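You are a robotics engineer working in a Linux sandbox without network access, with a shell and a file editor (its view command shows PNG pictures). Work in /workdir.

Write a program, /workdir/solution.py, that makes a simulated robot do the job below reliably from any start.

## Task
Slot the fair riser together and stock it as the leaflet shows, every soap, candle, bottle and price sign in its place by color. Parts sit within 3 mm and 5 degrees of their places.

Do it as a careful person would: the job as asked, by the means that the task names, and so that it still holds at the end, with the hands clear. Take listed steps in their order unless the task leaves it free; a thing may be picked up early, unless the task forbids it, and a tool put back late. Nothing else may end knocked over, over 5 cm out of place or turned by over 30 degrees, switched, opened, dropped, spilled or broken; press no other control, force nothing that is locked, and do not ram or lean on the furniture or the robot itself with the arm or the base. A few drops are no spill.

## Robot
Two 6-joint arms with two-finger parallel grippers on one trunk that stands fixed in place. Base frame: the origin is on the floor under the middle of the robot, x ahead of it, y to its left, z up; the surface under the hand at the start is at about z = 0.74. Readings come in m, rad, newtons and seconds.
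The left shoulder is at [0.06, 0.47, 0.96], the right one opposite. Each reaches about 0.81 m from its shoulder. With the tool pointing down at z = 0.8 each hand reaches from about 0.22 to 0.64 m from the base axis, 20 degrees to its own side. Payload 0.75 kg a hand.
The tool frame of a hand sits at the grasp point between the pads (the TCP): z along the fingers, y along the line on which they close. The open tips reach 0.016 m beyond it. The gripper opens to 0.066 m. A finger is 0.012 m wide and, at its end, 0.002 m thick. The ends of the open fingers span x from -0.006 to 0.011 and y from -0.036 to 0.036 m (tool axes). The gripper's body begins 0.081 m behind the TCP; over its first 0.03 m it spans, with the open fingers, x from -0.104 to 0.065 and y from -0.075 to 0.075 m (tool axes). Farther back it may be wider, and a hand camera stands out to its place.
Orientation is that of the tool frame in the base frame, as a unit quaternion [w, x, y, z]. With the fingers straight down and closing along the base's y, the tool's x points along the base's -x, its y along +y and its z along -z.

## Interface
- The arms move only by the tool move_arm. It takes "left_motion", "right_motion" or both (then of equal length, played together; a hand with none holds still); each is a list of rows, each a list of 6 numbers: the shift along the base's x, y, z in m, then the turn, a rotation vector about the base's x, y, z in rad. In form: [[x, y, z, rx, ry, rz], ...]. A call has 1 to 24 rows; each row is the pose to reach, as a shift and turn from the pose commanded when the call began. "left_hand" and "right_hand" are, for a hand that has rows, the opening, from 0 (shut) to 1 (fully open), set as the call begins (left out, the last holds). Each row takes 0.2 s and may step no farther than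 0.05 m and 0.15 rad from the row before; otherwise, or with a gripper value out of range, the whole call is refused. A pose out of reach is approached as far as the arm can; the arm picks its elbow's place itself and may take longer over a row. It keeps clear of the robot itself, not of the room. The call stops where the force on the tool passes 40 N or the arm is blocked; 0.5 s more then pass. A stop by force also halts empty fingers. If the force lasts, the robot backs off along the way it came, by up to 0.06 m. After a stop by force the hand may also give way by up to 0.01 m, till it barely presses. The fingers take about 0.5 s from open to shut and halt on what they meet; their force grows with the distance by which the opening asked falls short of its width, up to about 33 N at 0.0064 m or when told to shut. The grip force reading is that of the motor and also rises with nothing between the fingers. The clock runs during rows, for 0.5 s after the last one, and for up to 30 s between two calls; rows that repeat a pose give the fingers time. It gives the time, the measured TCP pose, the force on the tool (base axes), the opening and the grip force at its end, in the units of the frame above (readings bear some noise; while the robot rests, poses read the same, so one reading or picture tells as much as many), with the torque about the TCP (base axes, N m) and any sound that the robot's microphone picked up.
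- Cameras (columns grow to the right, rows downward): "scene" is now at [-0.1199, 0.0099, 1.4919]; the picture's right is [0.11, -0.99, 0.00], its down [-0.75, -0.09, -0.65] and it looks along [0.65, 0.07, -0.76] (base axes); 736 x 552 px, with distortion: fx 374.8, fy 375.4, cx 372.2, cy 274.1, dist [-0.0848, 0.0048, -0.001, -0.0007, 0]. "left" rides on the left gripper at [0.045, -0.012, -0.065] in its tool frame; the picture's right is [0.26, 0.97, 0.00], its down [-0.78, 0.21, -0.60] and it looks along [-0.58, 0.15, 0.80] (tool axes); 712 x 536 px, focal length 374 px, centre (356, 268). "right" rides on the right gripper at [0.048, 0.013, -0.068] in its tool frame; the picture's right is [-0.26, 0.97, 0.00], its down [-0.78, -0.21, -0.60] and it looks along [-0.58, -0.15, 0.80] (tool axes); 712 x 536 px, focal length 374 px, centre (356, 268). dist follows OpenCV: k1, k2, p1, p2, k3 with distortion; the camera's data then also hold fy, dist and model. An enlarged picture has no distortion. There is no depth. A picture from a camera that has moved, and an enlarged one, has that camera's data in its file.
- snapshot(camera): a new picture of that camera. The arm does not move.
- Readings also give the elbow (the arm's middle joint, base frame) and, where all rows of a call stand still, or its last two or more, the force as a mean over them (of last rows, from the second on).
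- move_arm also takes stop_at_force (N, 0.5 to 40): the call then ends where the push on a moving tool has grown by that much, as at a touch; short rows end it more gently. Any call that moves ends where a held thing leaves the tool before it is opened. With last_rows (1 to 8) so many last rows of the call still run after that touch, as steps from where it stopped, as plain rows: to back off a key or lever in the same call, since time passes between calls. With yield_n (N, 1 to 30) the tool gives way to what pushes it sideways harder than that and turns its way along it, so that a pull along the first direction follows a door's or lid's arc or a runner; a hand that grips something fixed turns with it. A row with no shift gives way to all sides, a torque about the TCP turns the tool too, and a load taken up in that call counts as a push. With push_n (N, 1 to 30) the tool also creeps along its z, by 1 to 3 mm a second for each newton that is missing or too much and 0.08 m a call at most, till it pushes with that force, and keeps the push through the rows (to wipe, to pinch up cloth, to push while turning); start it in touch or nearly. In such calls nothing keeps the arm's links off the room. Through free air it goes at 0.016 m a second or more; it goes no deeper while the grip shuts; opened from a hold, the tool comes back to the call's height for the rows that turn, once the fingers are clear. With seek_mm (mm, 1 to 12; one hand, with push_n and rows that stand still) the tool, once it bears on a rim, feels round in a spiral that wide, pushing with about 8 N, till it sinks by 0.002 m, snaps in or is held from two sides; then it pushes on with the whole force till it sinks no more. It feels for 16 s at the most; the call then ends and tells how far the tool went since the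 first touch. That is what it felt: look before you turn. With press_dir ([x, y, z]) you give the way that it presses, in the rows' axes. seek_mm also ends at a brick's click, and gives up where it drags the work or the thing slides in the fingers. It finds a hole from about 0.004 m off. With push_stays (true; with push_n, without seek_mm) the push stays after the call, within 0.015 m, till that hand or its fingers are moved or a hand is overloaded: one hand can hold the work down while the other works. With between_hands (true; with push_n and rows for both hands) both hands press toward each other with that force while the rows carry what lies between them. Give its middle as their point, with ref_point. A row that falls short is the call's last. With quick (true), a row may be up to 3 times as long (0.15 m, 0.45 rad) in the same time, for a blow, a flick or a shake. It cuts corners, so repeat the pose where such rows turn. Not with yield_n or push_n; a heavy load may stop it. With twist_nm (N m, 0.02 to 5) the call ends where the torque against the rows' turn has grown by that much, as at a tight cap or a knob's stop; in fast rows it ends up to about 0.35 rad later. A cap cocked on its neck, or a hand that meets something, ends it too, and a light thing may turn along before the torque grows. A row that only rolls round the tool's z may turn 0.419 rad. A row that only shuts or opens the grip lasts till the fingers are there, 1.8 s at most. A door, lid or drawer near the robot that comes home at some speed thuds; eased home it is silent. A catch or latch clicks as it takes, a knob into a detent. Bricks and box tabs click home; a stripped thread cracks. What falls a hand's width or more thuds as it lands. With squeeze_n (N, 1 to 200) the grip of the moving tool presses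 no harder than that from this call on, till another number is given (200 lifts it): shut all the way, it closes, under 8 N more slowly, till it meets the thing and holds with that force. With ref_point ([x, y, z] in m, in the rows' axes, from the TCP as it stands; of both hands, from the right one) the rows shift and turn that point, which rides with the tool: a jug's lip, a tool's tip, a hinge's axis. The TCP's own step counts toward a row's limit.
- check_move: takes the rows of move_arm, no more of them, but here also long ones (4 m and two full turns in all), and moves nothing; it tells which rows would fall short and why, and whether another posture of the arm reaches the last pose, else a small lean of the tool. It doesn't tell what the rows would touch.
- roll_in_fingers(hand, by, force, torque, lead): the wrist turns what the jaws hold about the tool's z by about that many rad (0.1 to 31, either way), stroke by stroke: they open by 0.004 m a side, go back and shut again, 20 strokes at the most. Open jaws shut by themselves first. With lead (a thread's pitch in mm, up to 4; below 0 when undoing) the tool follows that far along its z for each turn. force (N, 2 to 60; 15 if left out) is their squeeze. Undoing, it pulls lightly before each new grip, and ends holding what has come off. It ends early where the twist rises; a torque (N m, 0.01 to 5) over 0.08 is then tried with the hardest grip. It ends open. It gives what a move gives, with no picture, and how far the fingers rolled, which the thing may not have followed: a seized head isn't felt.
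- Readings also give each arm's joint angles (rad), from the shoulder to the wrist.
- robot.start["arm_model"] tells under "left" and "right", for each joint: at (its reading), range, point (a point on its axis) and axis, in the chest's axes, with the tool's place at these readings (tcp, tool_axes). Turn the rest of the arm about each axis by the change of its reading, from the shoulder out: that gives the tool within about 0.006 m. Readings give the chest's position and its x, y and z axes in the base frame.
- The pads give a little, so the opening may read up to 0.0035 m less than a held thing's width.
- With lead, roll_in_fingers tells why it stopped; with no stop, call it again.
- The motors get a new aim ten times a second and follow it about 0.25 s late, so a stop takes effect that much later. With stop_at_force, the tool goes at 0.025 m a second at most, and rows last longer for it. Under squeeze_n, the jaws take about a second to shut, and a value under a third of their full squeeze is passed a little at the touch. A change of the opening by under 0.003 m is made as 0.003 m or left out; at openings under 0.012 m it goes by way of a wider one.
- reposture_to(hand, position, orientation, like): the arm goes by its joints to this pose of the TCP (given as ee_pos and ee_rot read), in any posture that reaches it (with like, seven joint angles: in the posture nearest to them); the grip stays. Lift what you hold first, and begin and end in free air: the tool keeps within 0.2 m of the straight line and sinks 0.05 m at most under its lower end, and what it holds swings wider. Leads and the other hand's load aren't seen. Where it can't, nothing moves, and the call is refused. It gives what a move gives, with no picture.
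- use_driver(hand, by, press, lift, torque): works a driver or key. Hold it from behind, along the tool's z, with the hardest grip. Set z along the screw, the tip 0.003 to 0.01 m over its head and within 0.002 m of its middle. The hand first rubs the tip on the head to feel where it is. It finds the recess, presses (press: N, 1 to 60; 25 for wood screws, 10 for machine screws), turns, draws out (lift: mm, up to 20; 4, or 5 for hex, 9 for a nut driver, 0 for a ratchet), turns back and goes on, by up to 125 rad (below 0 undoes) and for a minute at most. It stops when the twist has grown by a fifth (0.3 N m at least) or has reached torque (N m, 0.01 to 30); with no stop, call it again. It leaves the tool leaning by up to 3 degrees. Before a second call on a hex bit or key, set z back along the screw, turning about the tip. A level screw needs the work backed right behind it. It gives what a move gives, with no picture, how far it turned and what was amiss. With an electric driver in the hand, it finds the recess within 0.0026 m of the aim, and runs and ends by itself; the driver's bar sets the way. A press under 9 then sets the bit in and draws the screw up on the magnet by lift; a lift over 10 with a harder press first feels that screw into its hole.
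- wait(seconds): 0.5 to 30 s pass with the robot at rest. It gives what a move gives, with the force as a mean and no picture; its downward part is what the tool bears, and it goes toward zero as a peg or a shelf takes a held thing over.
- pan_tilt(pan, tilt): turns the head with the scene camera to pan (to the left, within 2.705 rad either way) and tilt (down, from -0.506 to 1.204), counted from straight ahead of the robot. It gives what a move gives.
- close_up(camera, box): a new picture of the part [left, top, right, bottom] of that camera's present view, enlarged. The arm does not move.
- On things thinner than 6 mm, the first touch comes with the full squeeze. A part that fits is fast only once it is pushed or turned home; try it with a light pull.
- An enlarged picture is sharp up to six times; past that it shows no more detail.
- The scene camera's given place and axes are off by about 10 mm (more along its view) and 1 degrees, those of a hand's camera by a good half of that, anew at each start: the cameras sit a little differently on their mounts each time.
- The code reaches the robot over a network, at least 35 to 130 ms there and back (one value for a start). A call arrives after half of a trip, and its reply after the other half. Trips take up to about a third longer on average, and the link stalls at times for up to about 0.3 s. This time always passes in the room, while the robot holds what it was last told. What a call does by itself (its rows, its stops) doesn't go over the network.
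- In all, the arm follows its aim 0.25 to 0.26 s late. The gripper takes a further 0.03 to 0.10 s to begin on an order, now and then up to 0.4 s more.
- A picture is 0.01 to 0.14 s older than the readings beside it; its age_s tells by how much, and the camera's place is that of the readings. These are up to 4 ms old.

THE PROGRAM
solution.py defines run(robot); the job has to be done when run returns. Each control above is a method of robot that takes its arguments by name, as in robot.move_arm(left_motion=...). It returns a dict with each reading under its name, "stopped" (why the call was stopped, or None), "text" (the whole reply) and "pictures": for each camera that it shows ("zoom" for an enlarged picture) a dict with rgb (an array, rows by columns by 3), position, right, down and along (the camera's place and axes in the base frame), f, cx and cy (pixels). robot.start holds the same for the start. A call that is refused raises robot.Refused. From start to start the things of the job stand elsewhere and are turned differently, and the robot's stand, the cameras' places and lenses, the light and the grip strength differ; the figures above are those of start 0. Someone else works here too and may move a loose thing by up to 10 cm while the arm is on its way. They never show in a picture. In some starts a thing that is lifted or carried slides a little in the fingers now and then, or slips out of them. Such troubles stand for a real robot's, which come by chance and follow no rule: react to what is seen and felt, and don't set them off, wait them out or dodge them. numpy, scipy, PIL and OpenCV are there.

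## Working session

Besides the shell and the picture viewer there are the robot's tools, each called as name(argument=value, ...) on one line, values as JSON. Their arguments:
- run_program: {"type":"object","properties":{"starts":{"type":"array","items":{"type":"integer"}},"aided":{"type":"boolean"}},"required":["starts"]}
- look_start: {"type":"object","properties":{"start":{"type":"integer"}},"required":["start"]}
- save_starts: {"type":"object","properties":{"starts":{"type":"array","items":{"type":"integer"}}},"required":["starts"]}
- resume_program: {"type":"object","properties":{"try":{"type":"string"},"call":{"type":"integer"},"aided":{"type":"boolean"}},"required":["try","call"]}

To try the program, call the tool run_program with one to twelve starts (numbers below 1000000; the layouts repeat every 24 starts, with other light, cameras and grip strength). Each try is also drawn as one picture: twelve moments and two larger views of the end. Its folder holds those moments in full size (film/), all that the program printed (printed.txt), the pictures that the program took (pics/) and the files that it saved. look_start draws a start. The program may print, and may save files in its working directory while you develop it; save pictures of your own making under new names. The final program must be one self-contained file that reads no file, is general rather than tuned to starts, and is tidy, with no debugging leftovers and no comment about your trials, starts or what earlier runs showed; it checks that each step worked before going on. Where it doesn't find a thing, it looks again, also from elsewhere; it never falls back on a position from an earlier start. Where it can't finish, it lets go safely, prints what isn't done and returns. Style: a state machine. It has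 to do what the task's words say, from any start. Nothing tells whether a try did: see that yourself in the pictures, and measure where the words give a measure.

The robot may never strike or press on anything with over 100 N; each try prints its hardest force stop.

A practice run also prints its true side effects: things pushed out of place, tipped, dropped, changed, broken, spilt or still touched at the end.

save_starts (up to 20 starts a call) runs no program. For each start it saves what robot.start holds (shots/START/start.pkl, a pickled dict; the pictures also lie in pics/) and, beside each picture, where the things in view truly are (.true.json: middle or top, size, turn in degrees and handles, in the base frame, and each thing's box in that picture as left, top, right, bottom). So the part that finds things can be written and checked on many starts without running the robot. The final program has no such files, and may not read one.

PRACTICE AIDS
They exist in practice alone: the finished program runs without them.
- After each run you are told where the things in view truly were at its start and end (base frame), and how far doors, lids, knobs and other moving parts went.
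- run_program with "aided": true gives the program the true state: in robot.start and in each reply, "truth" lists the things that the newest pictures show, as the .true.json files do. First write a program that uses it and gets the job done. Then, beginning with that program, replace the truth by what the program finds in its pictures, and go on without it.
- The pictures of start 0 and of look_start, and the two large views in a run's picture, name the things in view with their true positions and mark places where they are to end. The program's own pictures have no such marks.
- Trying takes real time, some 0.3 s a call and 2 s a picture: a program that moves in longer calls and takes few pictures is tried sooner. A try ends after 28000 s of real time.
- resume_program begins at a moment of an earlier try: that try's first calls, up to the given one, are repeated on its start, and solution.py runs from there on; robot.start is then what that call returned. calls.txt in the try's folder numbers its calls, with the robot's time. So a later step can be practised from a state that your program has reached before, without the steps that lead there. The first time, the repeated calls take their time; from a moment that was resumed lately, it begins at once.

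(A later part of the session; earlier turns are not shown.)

```bash
cd /workdir/dev; wc -l src/*.py; cat src/g_arm.py
```

```text
    94 src/a_geometry.py
    76 src/b_kinematics.py
   249 src/c_shapes.py
   222 src/d_parts.py
   225 src/e_vision.py
   210 src/f_finder.py
   236 src/g_arm.py
   233 src/h_workplace.py
   419 src/i_planning.py
   436 src/j_job.py
  2400 total


# ---------------------------------------------------------------- the robot

FULL_OPENING, SHUT = 66 * MM, 2 * MM
ROW_LIMITS = np.array([0.045, 0.135])
FLAW_DOUBT = np.diag(np.repeat([0.03, 0.015, 0.001, 0.01], [6, 3, 3, 3]) ** 2)
LEAST_STROKE = np.array([0.006, 0.01, 0.014, 0.014, 0.014, 0.01])


class Setback(Exception):
    """A step has not worked."""


def camera_pose(picture):
    axes = np.array([picture["right"], picture["down"], picture["along"]]).T
    return pose(picture["position"], nearest_rotation(axes))


def hand_bodies(side, tool, opening):
    return [Body("hand", HANDS[side], tool)] + [
        Body("finger", shape, tool @ pose(LEFT * sign * opening / 2)) for sign, shape in FINGERS.items()]


def hand_points(side, tools, openings):
    """The centres of the hand's spheres for many tool poses, and their radii."""
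    spheres = HAND_SPHERES[side]
    local = spheres[:, :3] + np.multiply.outer(openings, np.outer(spheres[:, 4], LEFT))
    return local @ tools[:, :3, :3].swapaxes(1, 2) + tools[:, None, :3, 3], spheres[:, 3]


class Arm:
    """One arm: where its tool truly is, what it holds, and how to move it in spite of its soft joints."""

    def __init__(self, rig, side, start):
        self.rig, self.side = rig, side
        self.flaws, self.flaw_doubt = np.zeros(15), FLAW_DOUBT.copy()
        self.aim, self.lean, self.bias = None, np.zeros(6), np.zeros(6)
        self.load = self.grip = self.width = None
        self.adrift = True
        self.read(start)
        self.mount = self.measure_mount(start["pictures"][side])

    def measure_mount(self, picture):
        """Where the camera sits on the hand, from how it sees the fingers."""
        view = View(picture, inverse(self.pose) @ camera_pose(picture))
        Fit([view], hand_bodies(self.side, np.eye(4), self.opening)[1:], [], [Unknown([view], view.eye, doubt(6, 0.6))])
        return view.pose

    def read(self, reply):
        rotation = Rotation.from_quat(np.roll(reply[self.side + "_ee_rot"], -1)).as_matrix()
        self.q = solve_joints(self.side, pose(reply[self.side + "_ee_pos"], rotation))
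        self.opening = reply[self.side + "_gripper_width"]
        self.pose = self.tool_at(self.q)
        if self.load:
            self.load.move_to(self.pose @ self.grip)

    def tool_at(self, q, flaws=None):
        """The true tool pose; the flaws are offsets of the joints, of the shoulder and of the tool."""
        flaws = self.flaws if flaws is None else flaws
        return pose(flaws[6:9]) @ forward(self.side, q + flaws[:6]) @ pose(flaws[9:12], turn(flaws[12:]))

    def joints_for(self, tool):
        bare = pose(-self.flaws[6:9]) @ tool @ inverse(pose(self.flaws[9:12], turn(self.flaws[12:])))
        return solve_joints(self.side, bare) - self.flaws[:6]

    def sensitivity(self):
        tool = self.tool_at(self.q)
        return np.array([difference(tool, self.tool_at(self.q, self.flaws + step)) for step in 1e-5 * np.eye(15)]).T / 1e-5

    def unknown(self, views, mistrust):
        """The doubt about the tool's pose, shared by its camera's views and its load."""
        effect = self.sensitivity()
        members = [self] + [view for view in views if view.arm is self] + ([self.load] if self.load else [])
        flaw_doubt = self.flaw_doubt + mistrust * FLAW_DOUBT
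        return Unknown(members, self.pose[:3, 3], effect @ flaw_doubt @ effect.T + doubt(0.02, 0.005))

    def learn(self, unknown, mistrust, sure):
        """Updates the flaws from a fit that has moved the tool's pose; only a sure fit lessens the doubt."""
        self.flaw_doubt = self.flaw_doubt + mistrust * FLAW_DOUBT
        gain = self.flaw_doubt @ self.sensitivity().T @ np.linalg.inv(unknown.prior)
        for _ in range(3):
            self.flaws = self.flaws + gain @ difference(self.tool_at(self.q), self.pose)
        self.flaw_doubt = self.flaw_doubt - sure * gain @ (unknown.prior - unknown.covariance) @ gain.T
        self.pose = self.tool_at(self.q)
        self.hold(self.load)

    def hold(self, thing):
        self.load, self.grip = thing, inverse(self.pose) @ thing.pose if thing else None

    def has_lost_load(self):
        return self.load is not None and self.opening < SHUT

    def bodies(self, q=None):
        q = self.q if q is None else q
        _, places, axes = chain(self.side, q + self.flaws[:6])
        shoulder, elbow, wrist = places[1:4] + self.flaws[6:9]
        return hand_bodies(self.side, self.tool_at(q), self.opening) + [
            Body("forearm", FOREARM_SHAPE, frame(wrist, elbow - wrist, axes[4])),
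            Body("upper arm", UPPER_ARM_SHAPE, frame(shoulder, elbow - shoulder, axes[1]))]

    def gaps(self, q, openings, bodies, load=None, enough=0.03):
        """How clear of the bodies, and of itself, the arm is in each of many postures."""
        tools = self.tool_at(q)
        points, radii = hand_points(self.side, tools, openings)
        places = chain(self.side, q + self.flaws[:6])[1] + self.flaws[6:9]
        forearm = places[:, 3:4] + (places[:, 2:3] - places[:, 3:4]) * FOREARM_SPHERES[:, :1] / FOREARM
        points, radii = np.hstack([points, forearm]), np.r_[radii, FOREARM_SPHERES[:, 1]]
        own = [Body("hand", HANDS[self.side], np.eye(4))]
        if load:
            own.append(Body("load", load.shape, self.grip))
            probes = apply(self.grip, load.shape.probes) @ tools[:, :3, :3].swapaxes(1, 2) + tools[:, None, :3, 3]
            points, radii = np.hstack([points, probes]), np.r_[radii, np.full(probes.shape[1], 2 * MM)]
        folded = (forearm[:, 1:] - tools[:, None, :3, 3]) @ tools[:, :3, :3]
        as_read = points + (forward(self.side, q) - tools)[:, None, :3, 3]
        return np.min([clearance(points, radii, bodies, enough), clearance(as_read, radii, [DECK], enough),
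                       clearance(folded, FOREARM_SPHERES[1:, 1] - 15 * MM, own, enough)], 0)

    def jump(self, q):
        """Goes to a posture through free air, after which the motors' aim is known."""
        sag, play = joint_drag(self.side, q)
        tool = forward(self.side, q - sag)
        self.rig.call("reposture_to", hand=self.side, position=tool[:3, 3].tolist(), like=np.insert(q, 2, 0).tolist(),
                      orientation=np.roll(Rotation.from_matrix(tool[:3, :3]).as_quat(), 1).tolist())
        self.aim, self.lean, self.adrift = q - sag, np.clip((q - self.q) / play, -1, 1), False
        self.bias = np.zeros(6)

    def rows_needed(self, a, b, pace):
        step = np.linalg.norm(difference(forward(self.side, a), forward(self.side, b)).reshape(2, 3), axis=1)
        return int(max(*(step / ROW_LIMITS), abs(b - a).max() / 0.15) / pace) + 1

    def send(self, aims, **options):
        """Sends the motors' aims as rows; a stop is a setback."""
        rows, last = [], self.aim
        for aim in aims:
            count = self.rows_needed(last, aim, 1)
            rows, last = rows + list(np.linspace(last, aim, count + 1)[1:]), aim
        for batch in np.array_split(rows, (len(rows) - 1) // 24 + 1):
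            origin = forward(self.side, self.aim)
            options[self.side + "_motion"] = [difference(origin, tool).tolist() for tool in forward(self.side, batch)]
            reply = self.rig.call("move_arm", **options)
            self.aim = batch[-1]
            if reply["stopped"] or "out of reach" in reply["text"]:
                self.aim, self.lean, self.adrift = self.q, np.zeros(6), True
                raise Setback(f"the {self.side} arm stopped: {reply['stopped'] or 'out of reach'}")
            if self.load and abs(self.opening - self.width) > 2 * MM:
                raise Setback(f"the {self.load.name} has slipped: the fingers are {self.opening / MM:.0f} mm apart")

    def follow(self, path, pace=0.9, rest=1, learning=0.5):
        """Moves through postures, aiming beyond them by the joints' sag and friction and by a learnt bias."""
        aims, q = [], self.q
        travel = np.minimum(abs(np.diff([q, *path], axis=0)).sum(0), 0.6)
        self.flaw_doubt[range(6), range(6)] += (0.003 * travel) ** 2 + 0.0002 ** 2
        for goal in path:
            for step in np.linspace(q, goal, self.rows_needed(q, goal, pace) + 1)[1:]:
                sag, play = joint_drag(self.side, step)
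                self.lean, q = np.clip(self.lean + (step - q) / 0.001, -1, 1), step
                aims.append(q - sag + play * self.lean + self.bias)
        self.send(aims + aims[-1:] * rest)
        self.bias = np.clip(self.bias + learning * (abs(self.lean) == 1) * (q - self.q), -0.03, 0.03)

    def reaches(self, tool):
        return np.isfinite(strain(self.joints_for(tool)))

    def glide(self, tool, step=15 * MM, rest=1, learning=0.5):
        """Moves the tool along a straight line."""
        count = int(1.6 * np.linalg.norm(difference(self.pose, tool) * np.repeat([1, 0.1], 3)) / step) + 3
        path = self.joints_for(np.array([between(self.pose, tool, share) for share in eased(count)]))
        if (path < JOINT_LOW - 0.05).any() or (path > JOINT_HIGH + 0.05).any():
            raise Setback(f"the {self.side} arm can't reach")
        self.follow(path, rest=rest, learning=learning)

    def settle(self, tool, learning):
        """Rises and comes down to the pose ever more slowly, every joint sliding one way, which is repeatable."""
        q = self.joints_for(tool)
        stroke = q - self.joints_for(shifted(tool, UP * 14 * MM))
        stroke = np.sign(stroke + 0.002) * np.maximum(abs(stroke), LEAST_STROKE)
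        self.follow(q - np.outer(np.r_[1, np.linspace(1, 0, 12) ** 2], stroke), 0.5, 1, learning)

    def nudge(self, shift):
        """Shifts the aim slowly and leaves the joints leaning on their friction as they are."""
        count = int(np.linalg.norm(shift) / (1.5 * MM)) + 2
        self.send(self.aim + np.outer(np.r_[eased(count), 1], self.joints_for(shifted(self.pose, shift)) - self.q))

    def set_opening(self, opening):
        share = float(np.clip(opening / FULL_OPENING, 0, 1))
        self.send([self.aim] * 3, **{self.side + "_hand": share})


class Rig:
    """The robot: two arms and the cameras."""

    def __init__(self, robot):
        self.robot = robot
        self.lenses = robot.start["pictures"]
        self.head = camera_pose(self.lenses["scene"])
        self.arms = [Arm(self, side, robot.start) for side in MIRROR]

    def call(self, name, **arguments):
        try:
            reply = getattr(self.robot, name)(**arguments)
        except self.robot.Refused as refusal:
            raise Setback(f"{name} was refused: {refusal}") from refusal
        if "left_ee_pos" in reply:
            for arm in self.arms:
                arm.read(reply)
        return reply

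    def other(self, arm):
        return self.arms[arm is self.arms[0]]

    def bodies(self):
        return [DECK] + [body for arm in self.arms for body in arm.bodies()]

    def turn_head(self, pan, tilt):
        self.call("pan_tilt", pan=pan, tilt=tilt)
        self.head = camera_pose(self.call("snapshot", camera="scene")["pictures"]["scene"])

    def view(self, points=None, arm=None):
        """A picture from the head or from an arm's camera, enlarged as far as it still holds the points."""
        name, eye = (arm.side, arm.pose @ arm.mount) if arm else ("scene", self.head)
        lens = self.lenses[name]
        size = np.array(lens["rgb"].shape[1::-1])
        pixels = np.array([(0, 0), size])
        if points is not None:
            seen = apply(inverse(eye), points)
            flat = seen[:, :2] / seen[:, 2:].clip(0.02)
            flat *= 1 + lens.get("dist", [0])[0] * (flat ** 2).sum(1, keepdims=True).clip(0, 1.5)
            pixels = (flat * lens["f"] + (lens["cx"], lens["cy"])).clip(0, size)
        half = size / 2 * max(*(np.ptp(pixels, axis=0) / size), 1 / 6)
        middle = ((pixels.min(0) + pixels.max(0)) / 2).clip(half, size - half)
        picture = self.call("close_up", camera=name, box=np.r_[middle - half, middle + half].tolist())["pictures"]["zoom"]
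        if not arm:
            return View(picture, self.head, self.bodies())
        screens = arm.bodies()[1:3] + self.other(arm).bodies() + [DECK]
        return View(picture, arm.pose @ arm.mount, screens, arm)
```

```bash
cd /workdir/dev; cat src/j_job.py | head -520
```

```text
# ---------------------------------------------------------------- the job

MOST_SETBACKS, MOST_MISSES, MOST_STROKES = 14, 8, 20
HOVER = 3 * MM
SEARCH_SPOTS = [(x, y) for x in (-140, 40, 170) for y in (-420, -210, 0, 210, 420)]


def misfit(thing, goal):
    """How far the thing's feet lie sideways from where the goal would put them."""
    feet = thing.shape.feet
    return abs((apply(thing.pose, feet) - apply(goal, feet))[:, :2]).max()


def doubt_about(thing, pivot, axes, covariance):
    """The covariance about the thing's centre of a motion that is given about a pivot and in other axes."""
    lever = np.eye(6)
    lever[:3, 3:] = np.cross(thing.centre - pivot, np.eye(3))
    change = lever @ np.kron(np.eye(2), axes)
    return change @ covariance @ change.T


def grip_doubt(arm, shift, tilt):
    """The doubt about a held thing, which can slide and turn between the pads but hardly otherwise."""
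    return doubt_about(arm.load, apply(arm.pose, PINCH_POINT), arm.pose[:3, :3], doubt((shift, 0.5, shift), (1.2, tilt, 1.2)))


def round_about(point, reach):
    return point + corners(-1, 1, -1, 1, -0.5, 0.5) * reach


class Job:
    """The state machine: each state does one step, checks it, and returns the next state."""

    def __init__(self, robot):
        self.rig = Rig(robot)
        self.workplace = Workplace(self.rig)
        self.planner = Planner(self.workplace)
        self.due = self.thing = self.arm = self.hold = self.seating = self.goal = None
        self.setbacks, self.misses, self.clearing = Counter(), 0, False

    def run(self, state):
        while state:
            try:
                state = self.enter(state)
            except Setback as setback:
                print(f"{state.__name__}: {setback}")
                self.setbacks[self.due] += 1
                state = self.recover if self.setbacks[self.due] < MOST_SETBACKS + 4 else self.report

    def enter(self, state):
        return state()

    # ---- moves and looks that the states share

    def travel(self, arm, q):
        if abs(q - arm.q).max() > 0.04:
            arm.follow(self.planner.find_path(arm, q))

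    def park(self, arm):
        q = solve_joints(arm.side, PARKED[arm.side])
        self.travel(arm, q)
        if arm.adrift:
            arm.jump(q)

    def let_go(self, arm):
        """Opens the fingers a little and draws them back."""
        arm.hold(None)
        arm.set_opening(arm.opening + RELEASE_SPARE + 2 * MM)
        self.draw_back(arm, STAND_OFF)

    def draw_back(self, arm, distance):
        for share in (1, 0.7, 0.4):
            if arm.reaches(backed(arm.pose, distance * share)):
                return arm.glide(backed(arm.pose, distance * share), rest=0, learning=0)

    def lift(self, arm, height):
        arm.glide(shifted(arm.pose, UP * height), rest=0, learning=0)

    def look_from(self, arm, points, distance):
        """Takes the arm's camera to where it sees the points; None if it can't get there."""
        q = self.planner.choose_viewpoint(arm, points, distance)
        if q is None:
            return None
        self.park(self.rig.other(arm))
        self.travel(arm, q)
        if arm.opening < FULL_OPENING - 3 * MM:
            arm.set_opening(FULL_OPENING)
        return self.rig.view(arm=arm)

    def look_at_seat(self):
        """Finds how the thing lies to its seat, by both cameras or else by the head's; tells whether it was seen."""
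        thing, workplace = self.thing, self.workplace
        points = np.vstack([round_about(point, 0.025) for point in (*thing.box, *apply(workplace.seat_of(thing), thing.shape.box))])
        views = [self.rig.view(points), self.rig.view(arm=self.arm)]
        loose = [thing] + [bearer for bearer in workplace.bearers(thing) if bearer is not workplace.base]
        return bool(workplace.observe(views, loose) or workplace.observe(views[:1], loose, NEAR_TRIES[:2]))

    def measure_load(self):
        if not self.look_at_seat():
            raise Setback(f"the {self.thing.name} is not seen in the hand")

    def expect_jolt(self):
        """Widens the doubt about the arm, the base and what holds the thing, which a touch may have shifted."""
        base = self.workplace.base
        self.arm.flaw_doubt += 0.002 * FLAW_DOUBT
        base.doubt = base.doubt + doubt((1.2, 1.2, 0), (0, 0, 0.3))
        for bearer in self.workplace.bearers(self.thing):
            if bearer is not base:
                sway = doubt((0.4, 0.4, 0.1), (0.7 if bearer in self.workplace.sides else 0.1, 0.1, 0.15))
                bearer.doubt = doubt_about(bearer, bearer.pose[:3, 3], bearer.pose[:3, :3], sway)

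    # ---- states: finding out what is to be done

    def survey(self):
        for arm in self.rig.arms:
            arm.jump(solve_joints(arm.side, PARKED[arm.side]))
        self.rig.turn_head(0.1, 0.88)
        view = self.workplace.panorama()
        self.workplace.find_bench(view)
        self.workplace.seek(view, self.workplace.things)
        return self.calibrate

    def calibrate(self):
        """Each hand looks over its half of the table, which shows its arm's flaws and what the head can't see."""
        workplace = self.workplace
        for arm, spots in zip(self.rig.arms, (((-150, 60), (0, 330)), ((0, -190), (30, -400)))):
            for spot in (None, *spots):
                if spot:
                    view = self.look_from(arm, round_about((workplace.bench.pose @ place(*spot, 25))[:3, 3], 0.05), 0.27)
                else:
                    view = self.rig.view(arm=arm)
                if view and workplace.observe([view]):
                    workplace.seek(view, [thing for thing in workplace.things if thing.mark < SURE_MARK])
                    if workplace.base.pose is not None:
                        workplace.read_lettering(view)
        workplace.base.seated = workplace.is_home(workplace.base)
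        return self.review

    def review(self):
        """With the hands clear, checks that everything is where it was left."""
        for arm in self.rig.arms:
            self.park(arm)
        view = self.workplace.panorama()
        self.workplace.observe([view])
        self.workplace.seek(view, self.workplace.things)
        return self.choose

    def choose(self):
        waiting = [thing for thing in self.workplace.things if not thing.seated]
        if not waiting:
            return None
        thing = self.due = self.thing = min(waiting, key=lambda t: (t.step, self.setbacks[t] // 2))
        if self.setbacks[thing] >= MOST_SETBACKS:
            return self.report
        unsure = thing.mark < SURE_MARK or self.setbacks[thing] or self.workplace.is_home(thing, 20 * MM, 20 * DEG)
        return self.locate if unsure else self.plan

    def locate(self):
        """Looks for the thing with a hand's camera: where it was last seen, then all over the table."""
        thing, workplace = self.thing, self.workplace
        spots = [(workplace.bench.pose @ place(*spot, 20))[:3, 3] for spot in SEARCH_SPOTS]
        last_place = thing.last_place if thing.pose is None else thing.centre
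        if last_place is not None:
            spots = [last_place] + sorted(spots, key=lambda spot: np.linalg.norm(spot - last_place))
        thing.mark = min(thing.mark, FAIR_MARK)
        for spot in spots:
            arms = sorted(self.rig.arms, key=lambda arm: np.linalg.norm(spot - SHOULDER[arm.side]))
            view = next(filter(None, (self.look_from(arm, round_about(spot, 0.04), 0.2 + thing.shape.radius / 2) for arm in arms)), None)
            if view:
                workplace.observe([view])
                workplace.seek(view, [thing], enough=1)
                if thing.mark > (FAIR_MARK + SURE_MARK) / 2 and workplace.observe([view], [thing], NEAR_TRIES):
                    break
        if thing.mark < FAIR_MARK:
            raise Setback(f"the {thing.name} is not found")
        thing.seated = workplace.is_home(thing)
        return self.review if thing.seated else self.plan

    # ---- states: taking the thing

    def plan(self):
        """Chooses an arm and a hold for the thing that is due; if it is hemmed in, for clearing it or a neighbour."""
        thing, planner, workplace = self.due, self.planner, self.workplace
        hindrances, pick = workplace.hindrances(thing), None
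        if not hindrances and thing is workplace.base:
            pick = planner.choose_towing()
        elif not hindrances:
            self.seating = planner.seating_holds(thing)
            pick = planner.choose_pick(thing, self.seating) or planner.choose_pick(thing, self.seating)
        self.clearing = not pick
        if self.clearing:
            self.setbacks[thing] += 1
            for thing in hindrances or [thing, *workplace.neighbours([thing], 30 * MM)]:
                movable = thing.shape.stands_alone and not workplace.hindrances(thing)
                if pick := movable and planner.choose_clearing(thing, workplace.room_for(self.due, 15 * MM)):
                    break
            else:
                raise Setback(f"no way to take the {self.due.name}")
        self.thing, (_, self.arm, self.hold) = thing, pick
        self.park(self.rig.other(self.arm))
        return self.approach

    def approach(self):
        """Brings the hand before the thing and then close to it, and checks at both places where the thing is."""
        arm, thing, hold = self.arm, self.thing, self.hold.tools[0]
        self.travel(arm, arm.joints_for(backed(thing.pose @ hold, STAND_OFF)))
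        arm.set_opening(self.hold.openings(RELEASE_SPARE if thing is self.workplace.base else PICK_SPARE)[0])
        if self.lies_as_expected():
            arm.glide(backed(thing.pose @ hold, STAND_OFF - 8 * MM), rest=0)
            arm.glide(backed(thing.pose @ hold, 24 * MM))
            if self.lies_as_expected():
                return self.grasp
            self.draw_back(arm, STAND_OFF / 2)
        if thing.pose is None:
            raise Setback(f"the {thing.name} is not where it was")
        return self.approach if self.rig.other(arm).load else self.plan

    def lies_as_expected(self):
        """Looks at the thing from the hand; if the fit is in doubt, searches the picture for it."""
        thing, workplace = self.thing, self.workplace
        view, expected = self.rig.view(arm=self.arm), thing.pose
        if self.rig.other(self.arm).load:
            if not workplace.observe([view], [thing]):
                raise Setback(f"the {thing.name} is not seen in the other hand")
        else:
            thing.doubt = thing.doubt + doubt((1.5, 1.5, 0.3), (0.2, 0.2, 1))
            if workplace.observe([view], [thing]) < GOOD_FIT:
                thing.mark = min(thing.mark, FAIR_MARK)
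                workplace.seek(view, [thing], enough=1)
                if thing.pose is None or not workplace.observe([view], [thing], NEAR_TRIES[:2]):
                    thing.lose()
                    return False
        return (np.array(apart(thing.shape, expected, thing.pose)) < (8 * MM, 10 * DEG)).all()

    def grasp(self):
        arm, thing, giver = self.arm, self.thing, self.rig.other(self.arm)
        arm.glide(thing.pose @ self.hold.tools[0], step=10 * MM)
        arm.set_opening(0)
        if not -4 * MM < arm.opening - self.hold.widths[0] < 2.5 * MM:
            raise Setback(f"the fingers have missed the {thing.name}")
        self.misses = 0
        if thing is self.workplace.base:
            return self.tow
        grip = inverse(arm.pose) @ thing.pose
        pinch = apply(grip @ self.hold.tools[0], PINCH_POINT)
        squaring = pose(pinch * (1, 0, 1), align((grip @ self.hold.tools[0])[:3, 1], LEFT)) @ pose(-pinch)
        thing.pose, arm.width = arm.pose @ squaring @ grip, arm.opening
        arm.hold(thing)
        thing.doubt = grip_doubt(arm, 2, 2.5)
        if giver.load:
            self.let_go(giver)
            self.park(giver)
        else:
            self.lift(arm, lift_of(thing))
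        return self.put_away if self.clearing else self.route

    def tow(self):
        """Leads the base a stroke along its way and looks where it has got to; lets go where the hold no longer serves."""
        arm, base, hold = self.arm, self.thing, self.hold.tools[0]
        way, *grip = self.planner.choose_towing((arm, self.hold)) or [[]]
        self.misses += 1
        if len(way) < 2 or grip != [arm, self.hold] or self.misses > MOST_STROKES:
            arm.glide(base.pose @ hold, learning=0)
            self.let_go(arm)
            self.setbacks[base] += 0.5
            base.seated = self.workplace.is_home(base)
            return self.review
        goal = way[:4][-1]
        stroke = difference(base.pose @ hold, goal @ hold)
        lead = np.r_[4 * MM * unit(stroke[:3]), 0, 0, stroke[5].clip(-7 * DEG, 7 * DEG)]
        arm.glide(twist(lead, (goal @ hold)[:3, 3]) @ goal @ hold, step=8 * MM, learning=0)
        base.pose = shifted(goal, (arm.pose - goal @ hold)[:3, 3] * (1, 1, 0))
        base.doubt = doubt_about(base, arm.pose[:3, 3], np.eye(3), doubt((2, 2, 0.3), (0.1, 0.1, 2)))
        if not self.workplace.observe([self.rig.view(round_about(base.centre, 0.2))], [base]):
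            raise Setback("the base is not where it was led")
        return self.tow

    def route(self):
        """Takes the thing to its seat if this hold suits that, else to where it can be taken anew."""
        arm, thing = self.arm, self.thing
        held = Holds([inverse(arm.grip)], [arm.width], [0])
        costs = self.planner.seat_costs(arm, thing, held)[:, 0] + lever_cost(thing.shape, held.tools[0])
        best = (costs.min(), None, None)
        for least, _, transfer in self.planner.transfers(thing) * 3:
            if best[0] > least + 3:
                best = min(best, transfer(thing, arm, held, self.seating) or best, key=lambda option: option[0])
        if not np.isfinite(best[0]):
            raise Setback(f"no way to pass the {thing.name} on")
        _, self.hold, self.goal = best
        if self.goal is not None:
            return self.hand_over if self.hold else self.set_down
        thing.pose = thing.pose @ inverse(thing.shape.symmetries[costs.argmin()])
        arm.hold(thing)
        return self.bring

    def hand_over(self):
        self.travel(self.arm, self.arm.joints_for(self.goal @ inverse(self.arm.grip)))
        self.arm = self.rig.other(self.arm)
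        return self.approach

    def set_down(self):
        arm, thing, tool = self.arm, self.thing, self.goal @ inverse(self.arm.grip)
        self.travel(arm, arm.joints_for(shifted(tool, UP * 0.03)))
        arm.glide(shifted(tool, UP * 0.01))
        arm.nudge(UP * (tool[2, 3] - arm.pose[2, 3] - 2 * MM))
        self.let_go(arm)
        thing.pose, thing.doubt = self.goal, doubt((2.5, 2.5, 0.5), (0.4, 0.4, 3))
        return self.review if self.clearing else self.plan

    # ---- states: seating the thing

    def bring(self):
        arm, thing = self.arm, self.thing
        entry = shifted(self.workplace.seat_of(thing), self.planner.entry_of(thing))
        self.travel(arm, arm.joints_for(entry @ inverse(arm.grip)))
        thing.doubt = grip_doubt(arm, 2.5, 3)
        self.expect_jolt()
        self.measure_load()
        return self.align

    def align(self):
        """Holds the thing just over its seat till the cameras show it in line."""
        arm, thing, workplace = self.arm, self.thing, self.workplace
        for bearer in workplace.bearers(thing):
            bearer.seated = bearer is workplace.base or workplace.is_home(bearer, 4 * MM, 2.5 * DEG)
        if not workplace.is_ready_for(thing):
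            return self.put_away
        rise = UP * (thing.depth + HOVER) + RANDOM.normal(0, min(self.misses // 2, 3) * 0.3 * MM, 3) * (1, 1, 0)
        for look in range(3):
            goal = shifted(workplace.seat_of(thing), rise)
            for attempt in range(7):
                if look and misfit(thing, goal) < (0.45 + 0.05 * attempt) * MM:
                    break
                arm.settle(goal @ inverse(arm.grip), 0.35 if look or attempt else 0.8)
                if not look and attempt:
                    break
            if look and not attempt:
                break
            if look < 2:
                thing.doubt = thing.doubt + grip_doubt(arm, 0.5, 0.5) / 10
                self.measure_load()
        return self.insert

    def insert(self):
        arm, thing, workplace = self.arm, self.thing, self.workplace
        floor, top = workplace.seat_of(thing)[2, 3] + thing.drop, thing.pose[2, 3]
        heights, step = np.linspace(top, floor - 2 * MM, int((top - floor + 2 * MM) / 0.014) + 2, retstep=True)
        for height in heights[1:]:
            arm.nudge(UP * step)
            if thing.pose[2, 3] > height + 5 * MM:
                break
        thing.doubt = grip_doubt(arm, 1.5, 2)
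        self.expect_jolt()
        self.measure_load()
        feet = apply(thing.pose, thing.shape.feet) - apply(workplace.seat_of(thing), thing.shape.feet) - UP * thing.drop
        if abs(feet).max() < 3 * MM:
            return self.release
        self.lift(arm, workplace.seat_of(thing)[2, 3] + thing.depth + 12 * MM - thing.pose[2, 3])
        self.misses += 1
        if self.misses >= MOST_MISSES:
            raise Setback(f"the {thing.name} does not go in")
        thing.doubt = grip_doubt(arm, 1, 1.5)
        self.expect_jolt()
        self.measure_load()
        return self.align

    def release(self):
        thing, workplace = self.thing, self.workplace
        self.let_go(self.arm)
        thing.pose, thing.doubt = workplace.seat_of(thing), SEATED_DOUBT
        self.expect_jolt()
        thing.seated = self.look_at_seat() and workplace.is_home(thing)
        if not thing.seated:
            raise Setback(f"the {thing.name} has not stayed in its place")
        return self.review

    # ---- states: when something has gone wrong

    def recover(self):
        """Sorts out what the hands hold, takes them clear, and starts the step afresh."""
        for arm in self.rig.arms:
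            if arm.has_lost_load():
                arm.load.lose()
                arm.hold(None)
            arm.width = arm.opening
        holder = next((arm for arm in self.rig.arms if arm.load), None)
        for arm in self.rig.arms:
            cramped = arm.gaps(arm.q[None], arm.opening, self.workplace.obstacles(arm, but=arm.load), arm.load)[0] < 8 * MM
            if arm is not holder:
                if cramped or arm.load or arm.opening < SHUT:
                    self.let_go(arm)
                if holder:
                    self.park(arm)
        if not holder:
            return self.review if self.due else self.survey
        self.arm, self.misses = holder, 0
        if holder.gaps(holder.q[None], holder.opening, self.workplace.obstacles(holder, but=holder.load), holder.load)[0] < 8 * MM:
            self.lift(holder, self.thing.depth + 15 * MM)
        if holder.adrift:
            holder.jump(holder.q)
        return self.inspect

    def inspect(self):
        """Finds anew how the thing sits in the fingers, where it may have slid or swung."""
        arm, thing, count = self.arm, self.thing, self.setbacks[self.due]
        if count >= MOST_SETBACKS or count % 4 == 0 and thing.shape.stands_alone:
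            return self.put_away
        views = [self.rig.view(round_about(arm.pose[:3, 3], 0.05 + 1.5 * thing.shape.radius)), self.rig.view(arm=arm)]
        pinch = apply(arm.pose, PINCH_POINT)
        guesses = [twist(np.r_[-UP * drop * MM, arm.pose[:3, 1] * angle * DEG], pinch) @ thing.pose
                   for angle in (0, -15, 15, -30, 30, -45, 45, -65, 65, -90, 90) for drop in (0, 14)]
        thing.doubt = grip_doubt(arm, 2.5, 3)
        if not self.workplace.observe(views, [thing], guesses=guesses):
            self.travel(arm, self.planner.choose_display(arm))
            raise Setback(f"the {thing.name} is not seen in the hand")
        return self.put_away if self.clearing else self.route

    def put_away(self):
        """Puts the held thing on the table, to take it afresh or to leave it."""
        arm, thing = self.arm, self.thing
        reserved = self.workplace.room_for(self.due, 15 * MM) if self.clearing else []
        poses, costs = self.planner.places_to_leave(thing, arm, Holds([inverse(arm.grip)], [arm.width], [0]), reserved)
        if not len(poses):
            raise Setback(f"no room to put the {thing.name} down")
        self.goal, self.clearing = poses[costs.argmin()], True
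        return self.set_down

    def report(self):
        print("Not done:", ", ".join(thing.name for thing in self.workplace.things if not thing.seated))


def run(robot):
    job = Job(robot)
    job.run(job.survey)
```

```bash
cd /workdir/dev; cat src/h_workplace.py; cat src/b_kinematics.py
```

```text
# ---------------------------------------------------------------- what stands where

PARKED = {"left": frame([0.36, 0.40, 1.17], [0.35, -0.1, -1], LEFT),
          "right": frame([0.33, -0.27, 1.2], [0.35, 0.2, -1], LEFT)}
PANORAMA_FOCAL = 900
TURNING_ROOM = bare_shape((-260, 170, -165, 250, -9, 40))
SURE_MARK, FAIR_MARK, LEAST_MARK = 0.3, 0.12, 0.06
GOOD_FIT, FAIR_FIT = 0.64, 0.5
# Tries at a fit: a factor for how far off the thing may be, and a share of the first doubt about the arms.
NEAR_TRIES = ((1, 0), (1, 0), (1, 0.01), (1, 0.01), (1, 0.1), (1, 0.1), (1, 0.5), (1, 0.5))
WIDE_TRIES = NEAR_TRIES[:2] + ((2.5, 0), (2.5, 0), (5, 0), (5, 0)) + NEAR_TRIES[2:]


class Thing(Body):
    """A part of the kit, due at a step of the leaflet, which belongs at `seat` in the frame of `support`.

    It may wait in one of `slots`. It enters `depth` millimetres and is let go `drop` millimetres short of that.
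    """

    def __init__(self, step, name, shape, support=None, seat=None, depth=0, slots=(), drop=0):
        super().__init__(name, shape)
        self.step, self.support, self.seat, self.slots = step, support, seat, slots
        self.depth, self.drop = depth * MM, drop * MM
        self.mark, self.last_place = 0, None
        self.seated = False

    def lose(self):
        if self.pose is not None:
            self.last_place = self.centre
        self.pose, self.mark, self.seated = None, 0, False


def kit():
    """The parts in the order of the leaflet's steps."""
    base = Thing(1, "base", base_shape())
    side = side_shape()
    things = [base] + [Thing(2, f"{name} side", side, base, place(0, y, 3), 11, RACK_SLOTS)
                       for name, y in (("left", 136), ("right", -136))]
    shelves = {goods: Thing(3 + tier / 10, f"{goods} shelf", shelf_shape(goods), base, place(x, 0, z + 3, -90), 12)
               for tier, (goods, (x, z)) in enumerate(STEPS.items())}
    things += shelves.values()
    things.append(Thing(4, "header", board_shape("slate", 56, 20), base, place(111, 0, 186, 90), 42, RACK_SLOTS))
    things.append(Thing(4, "rail", board_shape("coral", 26, 12.5), base, place(-111, 0, 14, 90), 25, RACK_SLOTS, drop=7))
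    for step, goods, shape in ((5, "bottle", bottle_shape), (5, "candle", candle_shape), (6, "soap", soap_shape)):
        things += [Thing(step, f"{colour} {goods}", shape(colour), shelves[goods], place(x, 0, POCKET_FLOOR), 5)
                   for colour, x in zip(COLOURS[goods], POCKETS_X)]
    return things + [Thing(7, f"{colour} sign", sign_shape(colour), shelves[goods], place(SIGN_X, 0, SIGN_FLOOR),
                           12 - SIGN_FLOOR, HOLDER_SLOTS) for goods, colour in SIGN_COLOURS.items()]


def apart(shape, a, b):
    """How far and by what angle two poses of a shape differ, symmetries aside."""
    turns = (inverse(a) @ b @ shape.symmetries)[:, :3, :3]
    cosines = turns[:, 2, 2] if shape.is_round else (np.trace(turns, 0, 1, 2) - 1) / 2
    return np.linalg.norm(apply(a, shape.centre) - apply(b, shape.centre)), np.arccos(min(cosines.max(), 1))


class Workplace:
    """The bench and the things on it, as the cameras have shown them."""

    def __init__(self, rig):
        self.rig = rig
        self.bench = Body("bench", bench_shape(), pose([0.5, 0.14, TRAY_TOP]))
        self.room = Body("room", room_shape(), self.bench.pose)
        self.things = kit()
        self.base, self.sides = self.things[0], self.things[1:3]

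    def known(self, but=None):
        return [thing for thing in self.things if thing.pose is not None and thing is not but]

    def neighbours(self, bodies, within):
        """The loose things that could stand elsewhere and are so near to the bodies, the nearest first."""
        gaps = {thing: clearance(apply(thing.pose, thing.shape.probes)[None], 0, bodies, 0.1)[0] for thing in self.known()
                if thing.shape.stands_alone and not thing.seated and thing.name != bodies[0].name}
        return sorted((thing for thing in gaps if gaps[thing] < within), key=gaps.get)

    def room_for(self, thing, rise):
        """The room that the thing needs: where it lies, raised by so much, and for the base the room to turn it."""
        turning = [Body(thing.name, TURNING_ROOM, self.bench.pose)] * (thing is self.base)
        return [Body(thing.name, thing.shape, shifted(thing.pose, UP * rise))] + turning

    def hindrances(self, thing):
        """The loose things that lie on the thing or in its way."""
        return self.neighbours(self.room_for(thing, 6 * MM), -3 * MM)

    def riser(self):
        return [self.base] + [thing for thing in self.things[1:] if thing.seated]

    def obstacles(self, arm, but=None):
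        return self.known(but) + [self.bench, self.room] + self.rig.other(arm).bodies()

    def seat_of(self, thing):
        """Where the thing belongs; what spans the two sides is set by them."""
        seat = thing.support.pose @ thing.seat
        if self.bearers(thing) is self.sides:
            left, right = (apply(side.pose, thing.seat[:3, 3] - UP * side.seat[2, 3]) for side in self.sides)
            seat = pose((left + right) / 2, align(self.base.pose[:3, 1], unit(left - right)) @ seat[:3, :3])
        return seat

    def is_home(self, thing, shift=2.5 * MM, angle=4 * DEG):
        if thing.pose is not None and thing is self.base:
            return len(self.riser()) > 1 or (np.array(apart(thing.shape, thing.pose, self.bench.pose)) < (25 * MM, 4 * DEG)).all()
        if thing.pose is None or not self.is_ready_for(thing):
            return False
        return (np.array(apart(thing.shape, thing.pose, self.seat_of(thing))) < (shift, angle)).all()

    def bearers(self, thing):
        """The parts that hold the thing when it is home."""
        return self.sides if thing.support is self.base and thing not in self.sides else [thing.support]

    def is_ready_for(self, thing):
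        return all(bearer.seated for bearer in self.bearers(thing))

    def panorama(self):
        """The whole table, stitched from three enlarged pictures."""
        tiles = [self.rig.view(corners(0.2, 0.78, y - 0.2, y + 0.2, 0.74, 0.8)) for y in (0.58, 0.15, -0.28)]
        bounds = np.vstack([(np.array([(0, 0), tile.size]) - tile.centre) / tile.focal for tile in tiles])
        centre, size = -bounds.min(0) * PANORAMA_FOCAL, (np.ptp(bounds, axis=0) * PANORAMA_FOCAL).astype(int)
        rgb = np.zeros((*size[::-1], 3), np.uint8)
        for tile in tiles:
            scale = PANORAMA_FOCAL / tile.focal
            cv2.warpAffine(tile.rgb, np.c_[scale * np.eye(2), centre - scale * tile.centre], size, rgb,
                           borderMode=cv2.BORDER_TRANSPARENT)
        picture = {"rgb": rgb, "f": PANORAMA_FOCAL, "cx": centre[0] + 0.5, "cy": centre[1] + 0.5}
        return View(picture, self.rig.head, self.rig.bodies())

    def find_bench(self, view):
        """Finds the tray with its rack, and from it the head camera's true pose."""
        finder, shape, given = Finder(view, self.bench, self.room, []), self.bench.shape, view.pose
        finder.prepare(shape, finder.covered(view.screens))
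        x, y, yaw = finder.random.uniform((0.3, -0.2, -0.07), (0.7, 0.45, 0.07), (20000, 3)).T
        turns = about(2, yaw)
        guesses = finder.breed(shape, lambda _: TRAY_TOP + shape.box[:, 2].min(), turns, np.c_[x, y, 0 * x] + turns @ shape.centre)
        both, results = [self.bench, self.room], []

        def fit_from(guess):
            self.bench.pose, self.room.pose, view.pose = guess, guess, given
            for shift in (12, 5):
                unknowns = [Unknown(bodies, guess[:3, 3], doubt((shift, shift, 0), (0, 0, shift * share)))
                            for bodies, share in ((both, 0.25), ([self.room], 0.06))]
                fit = Fit([view], both, both, unknowns + [Unknown([view], view.eye, doubt(10, 0.9))], len(results))
            results.append((fit.score()[0], self.bench.pose, self.room.pose, view.pose))
            results.sort(key=lambda result: -result[0])

        for guess in guesses[:3] * 2:
            fit_from(guess)
        for offset in ((0, 20), (0, -20), (15, 0), (-15, 0), (0, 40), (0, -40), (0, 10), (0, -10)):
            fit_from(results[0][1] @ place(*offset))
        score, self.bench.pose, self.room.pose, view.pose = results[0]
        if score < 0.42:
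            raise Setback("the tray is not in view")
        self.rig.head = view.pose

    def seek(self, view, things, enough=SURE_MARK):
        """Checks the things as far as the view shows them, and searches it for those whose mark is not enough."""
        finder = Finder(view, self.bench, self.room, self.known())
        things = sorted(things, key=lambda t: (not t.shape.bears_things, -t.shape.radius.round(1), np.ptp(t.shape.box[:, 2])))
        guesses = {thing: [] if thing.pose is None else [thing.pose] for thing in things}
        for thing in things:
            others = self.known(but=thing)
            if thing.pose is not None and finder.paint_match(thing, others)[1] > 0.4:
                mark, found = finder.best_of(thing, [thing.pose], others)
                if mark < min(FAIR_MARK, thing.mark / 2) or apart(thing.shape, thing.pose, found.pose)[0] > 6 * MM:
                    thing.lose()
        for thing in things:
            if thing.mark >= enough or thing.seated:
                continue
            others = self.known(but=thing)
            slots = [self.bench.pose @ slot for slot in thing.slots]
            guesses[thing] += [slot @ half_turn for slot in slots for half_turn in HALF_TURNS
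                               if all(np.linalg.norm(slot[:3, 3] - other.pose[:3, 3]) > 15 * MM for other in others)]
            mark, found = finder.best_of(thing, guesses[thing], others)
            if mark < (FAIR_MARK if thing.slots else enough):
                mark, found = max((mark, found), finder.search(thing, others), key=lambda result: result[0])
            if mark > max(thing.mark, LEAST_MARK):
                thing.pose, thing.doubt, thing.mark = found.pose, found.doubt + doubt((2.5, 2.5, 0.5), (0.3, 0.3, 1)), mark
                if thing is self.base and self.read_lettering(view):
                    thing.pose = (finder.best_of(thing, [thing.pose], others)[1] or thing).pose

    def read_lettering(self, view):
        """Turns what is known of the base round if the word on its front shows at the other edge."""
        vote = 0
        for sign, half_turn in zip((1, -1), HALF_TURNS):
            points = apply(self.base.pose @ half_turn, LETTERING)
            shown = view.shows(points + MM * UP, self.known(but=self.base))
            if shown.mean() > 0.6:
                dark, light = np.percentile(sample(view.smooth, view.project(points[shown])[0][None]).mean(2), (4, 96))
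                vote += sign * (1 - dark / light - 0.25)
        if vote < -0.08:
            self.base.pose = self.base.pose @ HALF_TURNS[1]
        return vote < -0.08

    def observe(self, views, loose=(), tries=WIDE_TRIES, guesses=()):
        """Fits the arms, the riser and the loose things to the views; returns the fit's quality, or 0 if it is poor.

        The first loose thing is the one that matters: it is tried farther and farther off, and at the guesses.
        """
        loose = list(loose)
        arms = [arm for arm in self.rig.arms if arm.load in loose or any(view.arm is arm for view in views)]
        marks = [thing for thing in self.known() if thing in loose or thing.mark > SURE_MARK and thing.shape.radius > 0.1
                 and all(thing is not arm.load for arm in self.rig.arms)]
        before, results = {member: member.pose for member in self.known() + self.rig.arms + views}, []
        for guess, (scale, mistrust) in [(None, each) for each in tries] + [(each, (3, 0)) for each in guesses]:
            if guess is not None:
                loose[0].pose = guess
            of_arms = [arm.unknown(views, mistrust) for arm in arms]
            of_things = [Unknown(self.riser(), self.base.centre, self.base.doubt)] if self.base in marks else []
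            of_things += [Unknown([thing], thing.centre, thing.doubt * (scale ** 2 if thing in loose[:1] else 1))
                          for thing in marks if thing is not self.base and (thing in loose or not thing.seated)]
            unknowns = of_arms + of_things + [Unknown([view], view.eye, doubt(1, 0.1)) for view in views if not view.arm]
            fit = Fit(views, marks + [self.bench], self.known() + [self.bench], unknowns, len(results))
            quality = fit.quality(loose[:1]) - 0.003 * len(results)
            quality *= quality > (GOOD_FIT if mistrust else FAIR_FIT)
            results.append((quality, of_arms, of_things, mistrust, {member: member.pose for member in before}))
            put_back(before)
            if quality > GOOD_FIT:
                break
        quality, of_arms, of_things, mistrust, after = max(results, key=lambda result: result[0])
        if not quality:
            return 0
        put_back(after)
        for arm, unknown in zip(arms, of_arms):
            arm.learn(unknown, mistrust, quality > (GOOD_FIT + FAIR_FIT) / 2)
        for unknown in of_things:
            unknown.members[0].doubt = unknown.covariance + doubt((0.2, 0.2, 0.05), (0.02, 0.02, 0.05))
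        return quality


def put_back(poses):
    for member, old_pose in poses.items():
        member.pose = old_pose


# ---------------------------------------------------------------- arm kinematics

MIRROR = {"left": -1.0, "right": 1.0}
SHOULDER = {"left": np.array([0.06, 0.47, 0.96]), "right": np.array([0.06, -0.47, 0.96])}
UPPER_ARM, ELBOW_SET, FOREARM, HAND = np.hypot(0.3, 0.06), np.arctan2(0.06, 0.3), 0.3, 0.1997
JOINT_LOW = np.array([-0.9, -1.2, 0.45, -2.3, 0.16, -2.98])
JOINT_HIGH = np.array([1.9, 1.17, 2.9, 2.3, 2.12, 2.98])


def about(axis, angle):
    """Rotation matrices about the x, y or z axis, for any array of angles."""
    angle = np.asarray(angle, float)
    i, j = (axis + 1) % 3, (axis + 2) % 3
    result = np.zeros(angle.shape + (3, 3))
    result[..., axis, axis] = 1
    result[..., i, i] = result[..., j, j] = np.cos(angle)
    result[..., j, i] = np.sin(angle)
    result[..., i, j] = -np.sin(angle)
    return result


def chain(side, q):
    """Tool pose, joint places and joint axes for joint angles of shape (..., 6)."""
    s = MIRROR[side]
    waist = about(2, s * q[..., 0])
    fore = waist @ about(1, q[..., 1] + q[..., 2] - np.pi / 2)
    roll = fore @ about(0, s * q[..., 3])
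    pitch = roll @ about(1, q[..., 4])
    elbow = SHOULDER[side] + UPPER_ARM * (waist @ about(1, q[..., 1] + ELBOW_SET))[..., 2]
    wrist = elbow + FOREARM * fore[..., 0]
    tool = np.zeros(q.shape[:-1] + (4, 4))
    tool[..., :3, :3] = pitch @ about(0, s * q[..., 5]) @ about(1, np.pi / 2)
    tool[..., :3, 3] = wrist + HAND * pitch[..., 0]
    tool[..., 3, 3] = 1
    shoulder = SHOULDER[side] + 0 * elbow
    places = np.stack([shoulder, shoulder, elbow, wrist, wrist, wrist], -2)
    axes = np.stack([s * waist[..., 2], waist[..., 1], waist[..., 1],
                     s * fore[..., 0], roll[..., 1], s * pitch[..., 0]], -2)
    return tool, places, axes


def forward(side, q):
    return chain(side, q)[0]


def solve_joints(side, tool):
    """Joint angles for tool poses of shape (..., 4, 4); beyond reach the elbow is straight."""
    s = MIRROR[side]
    d = tool[..., :3, 3] - HAND * tool[..., :3, 2] - SHOULDER[side]
    heading = np.arctan2(d[..., 1], d[..., 0])
    bend = np.arccos(np.clip(((d * d).sum(-1) - UPPER_ARM ** 2 - FOREARM ** 2)
                             / (2 * UPPER_ARM * FOREARM), -1, 1))
    lean = (np.arctan2(np.hypot(d[..., 0], d[..., 1]), d[..., 2])
            - np.arctan2(FOREARM * np.sin(bend), UPPER_ARM + FOREARM * np.cos(bend)))
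    fore = about(2, heading) @ about(1, lean + bend - np.pi / 2)
    m = fore.swapaxes(-1, -2) @ tool[..., :3, :3] @ about(1, -np.pi / 2)
    return np.stack([s * heading, lean - ELBOW_SET, bend + ELBOW_SET, s * np.arctan2(m[..., 1, 0], -m[..., 2, 0]),
                     np.arccos(np.clip(m[..., 0, 0], -1, 1)), s * np.arctan2(m[..., 0, 1], m[..., 0, 2])], -1)


def strain(q):
    """A cost that grows toward the joints' limits and is infinite beyond them."""
    room = np.minimum(q - JOINT_LOW, JOINT_HIGH - q)
    return np.where((room > 0).all(-1), 3 * np.exp(-room.clip(0) / 0.13).sum(-1) + q ** 2 @ (0, 0, 0, 0.08, 0, 0.04), np.inf)


def joint_drag(side, q):
    """How far the soft joints sag under gravity, and half the play that friction gives them."""
    tool, places, axes = chain(side, q)
    ends = np.array([places[3]] * 3 + [tool[:3, 3]] * 3)
    lever = (np.cross(ends - places, -UP) * axes).sum(1)
    sag = lever * [0, 0.042, 0.03, 0.04, 0.012, 0]
    play = np.array([0.0023, 0, 0.006, 0.0016, 0.0033, 0.0025]) + abs(lever) * [0, 0.028, 0, 0.01, 0.006, 0]
    return sag, play
```

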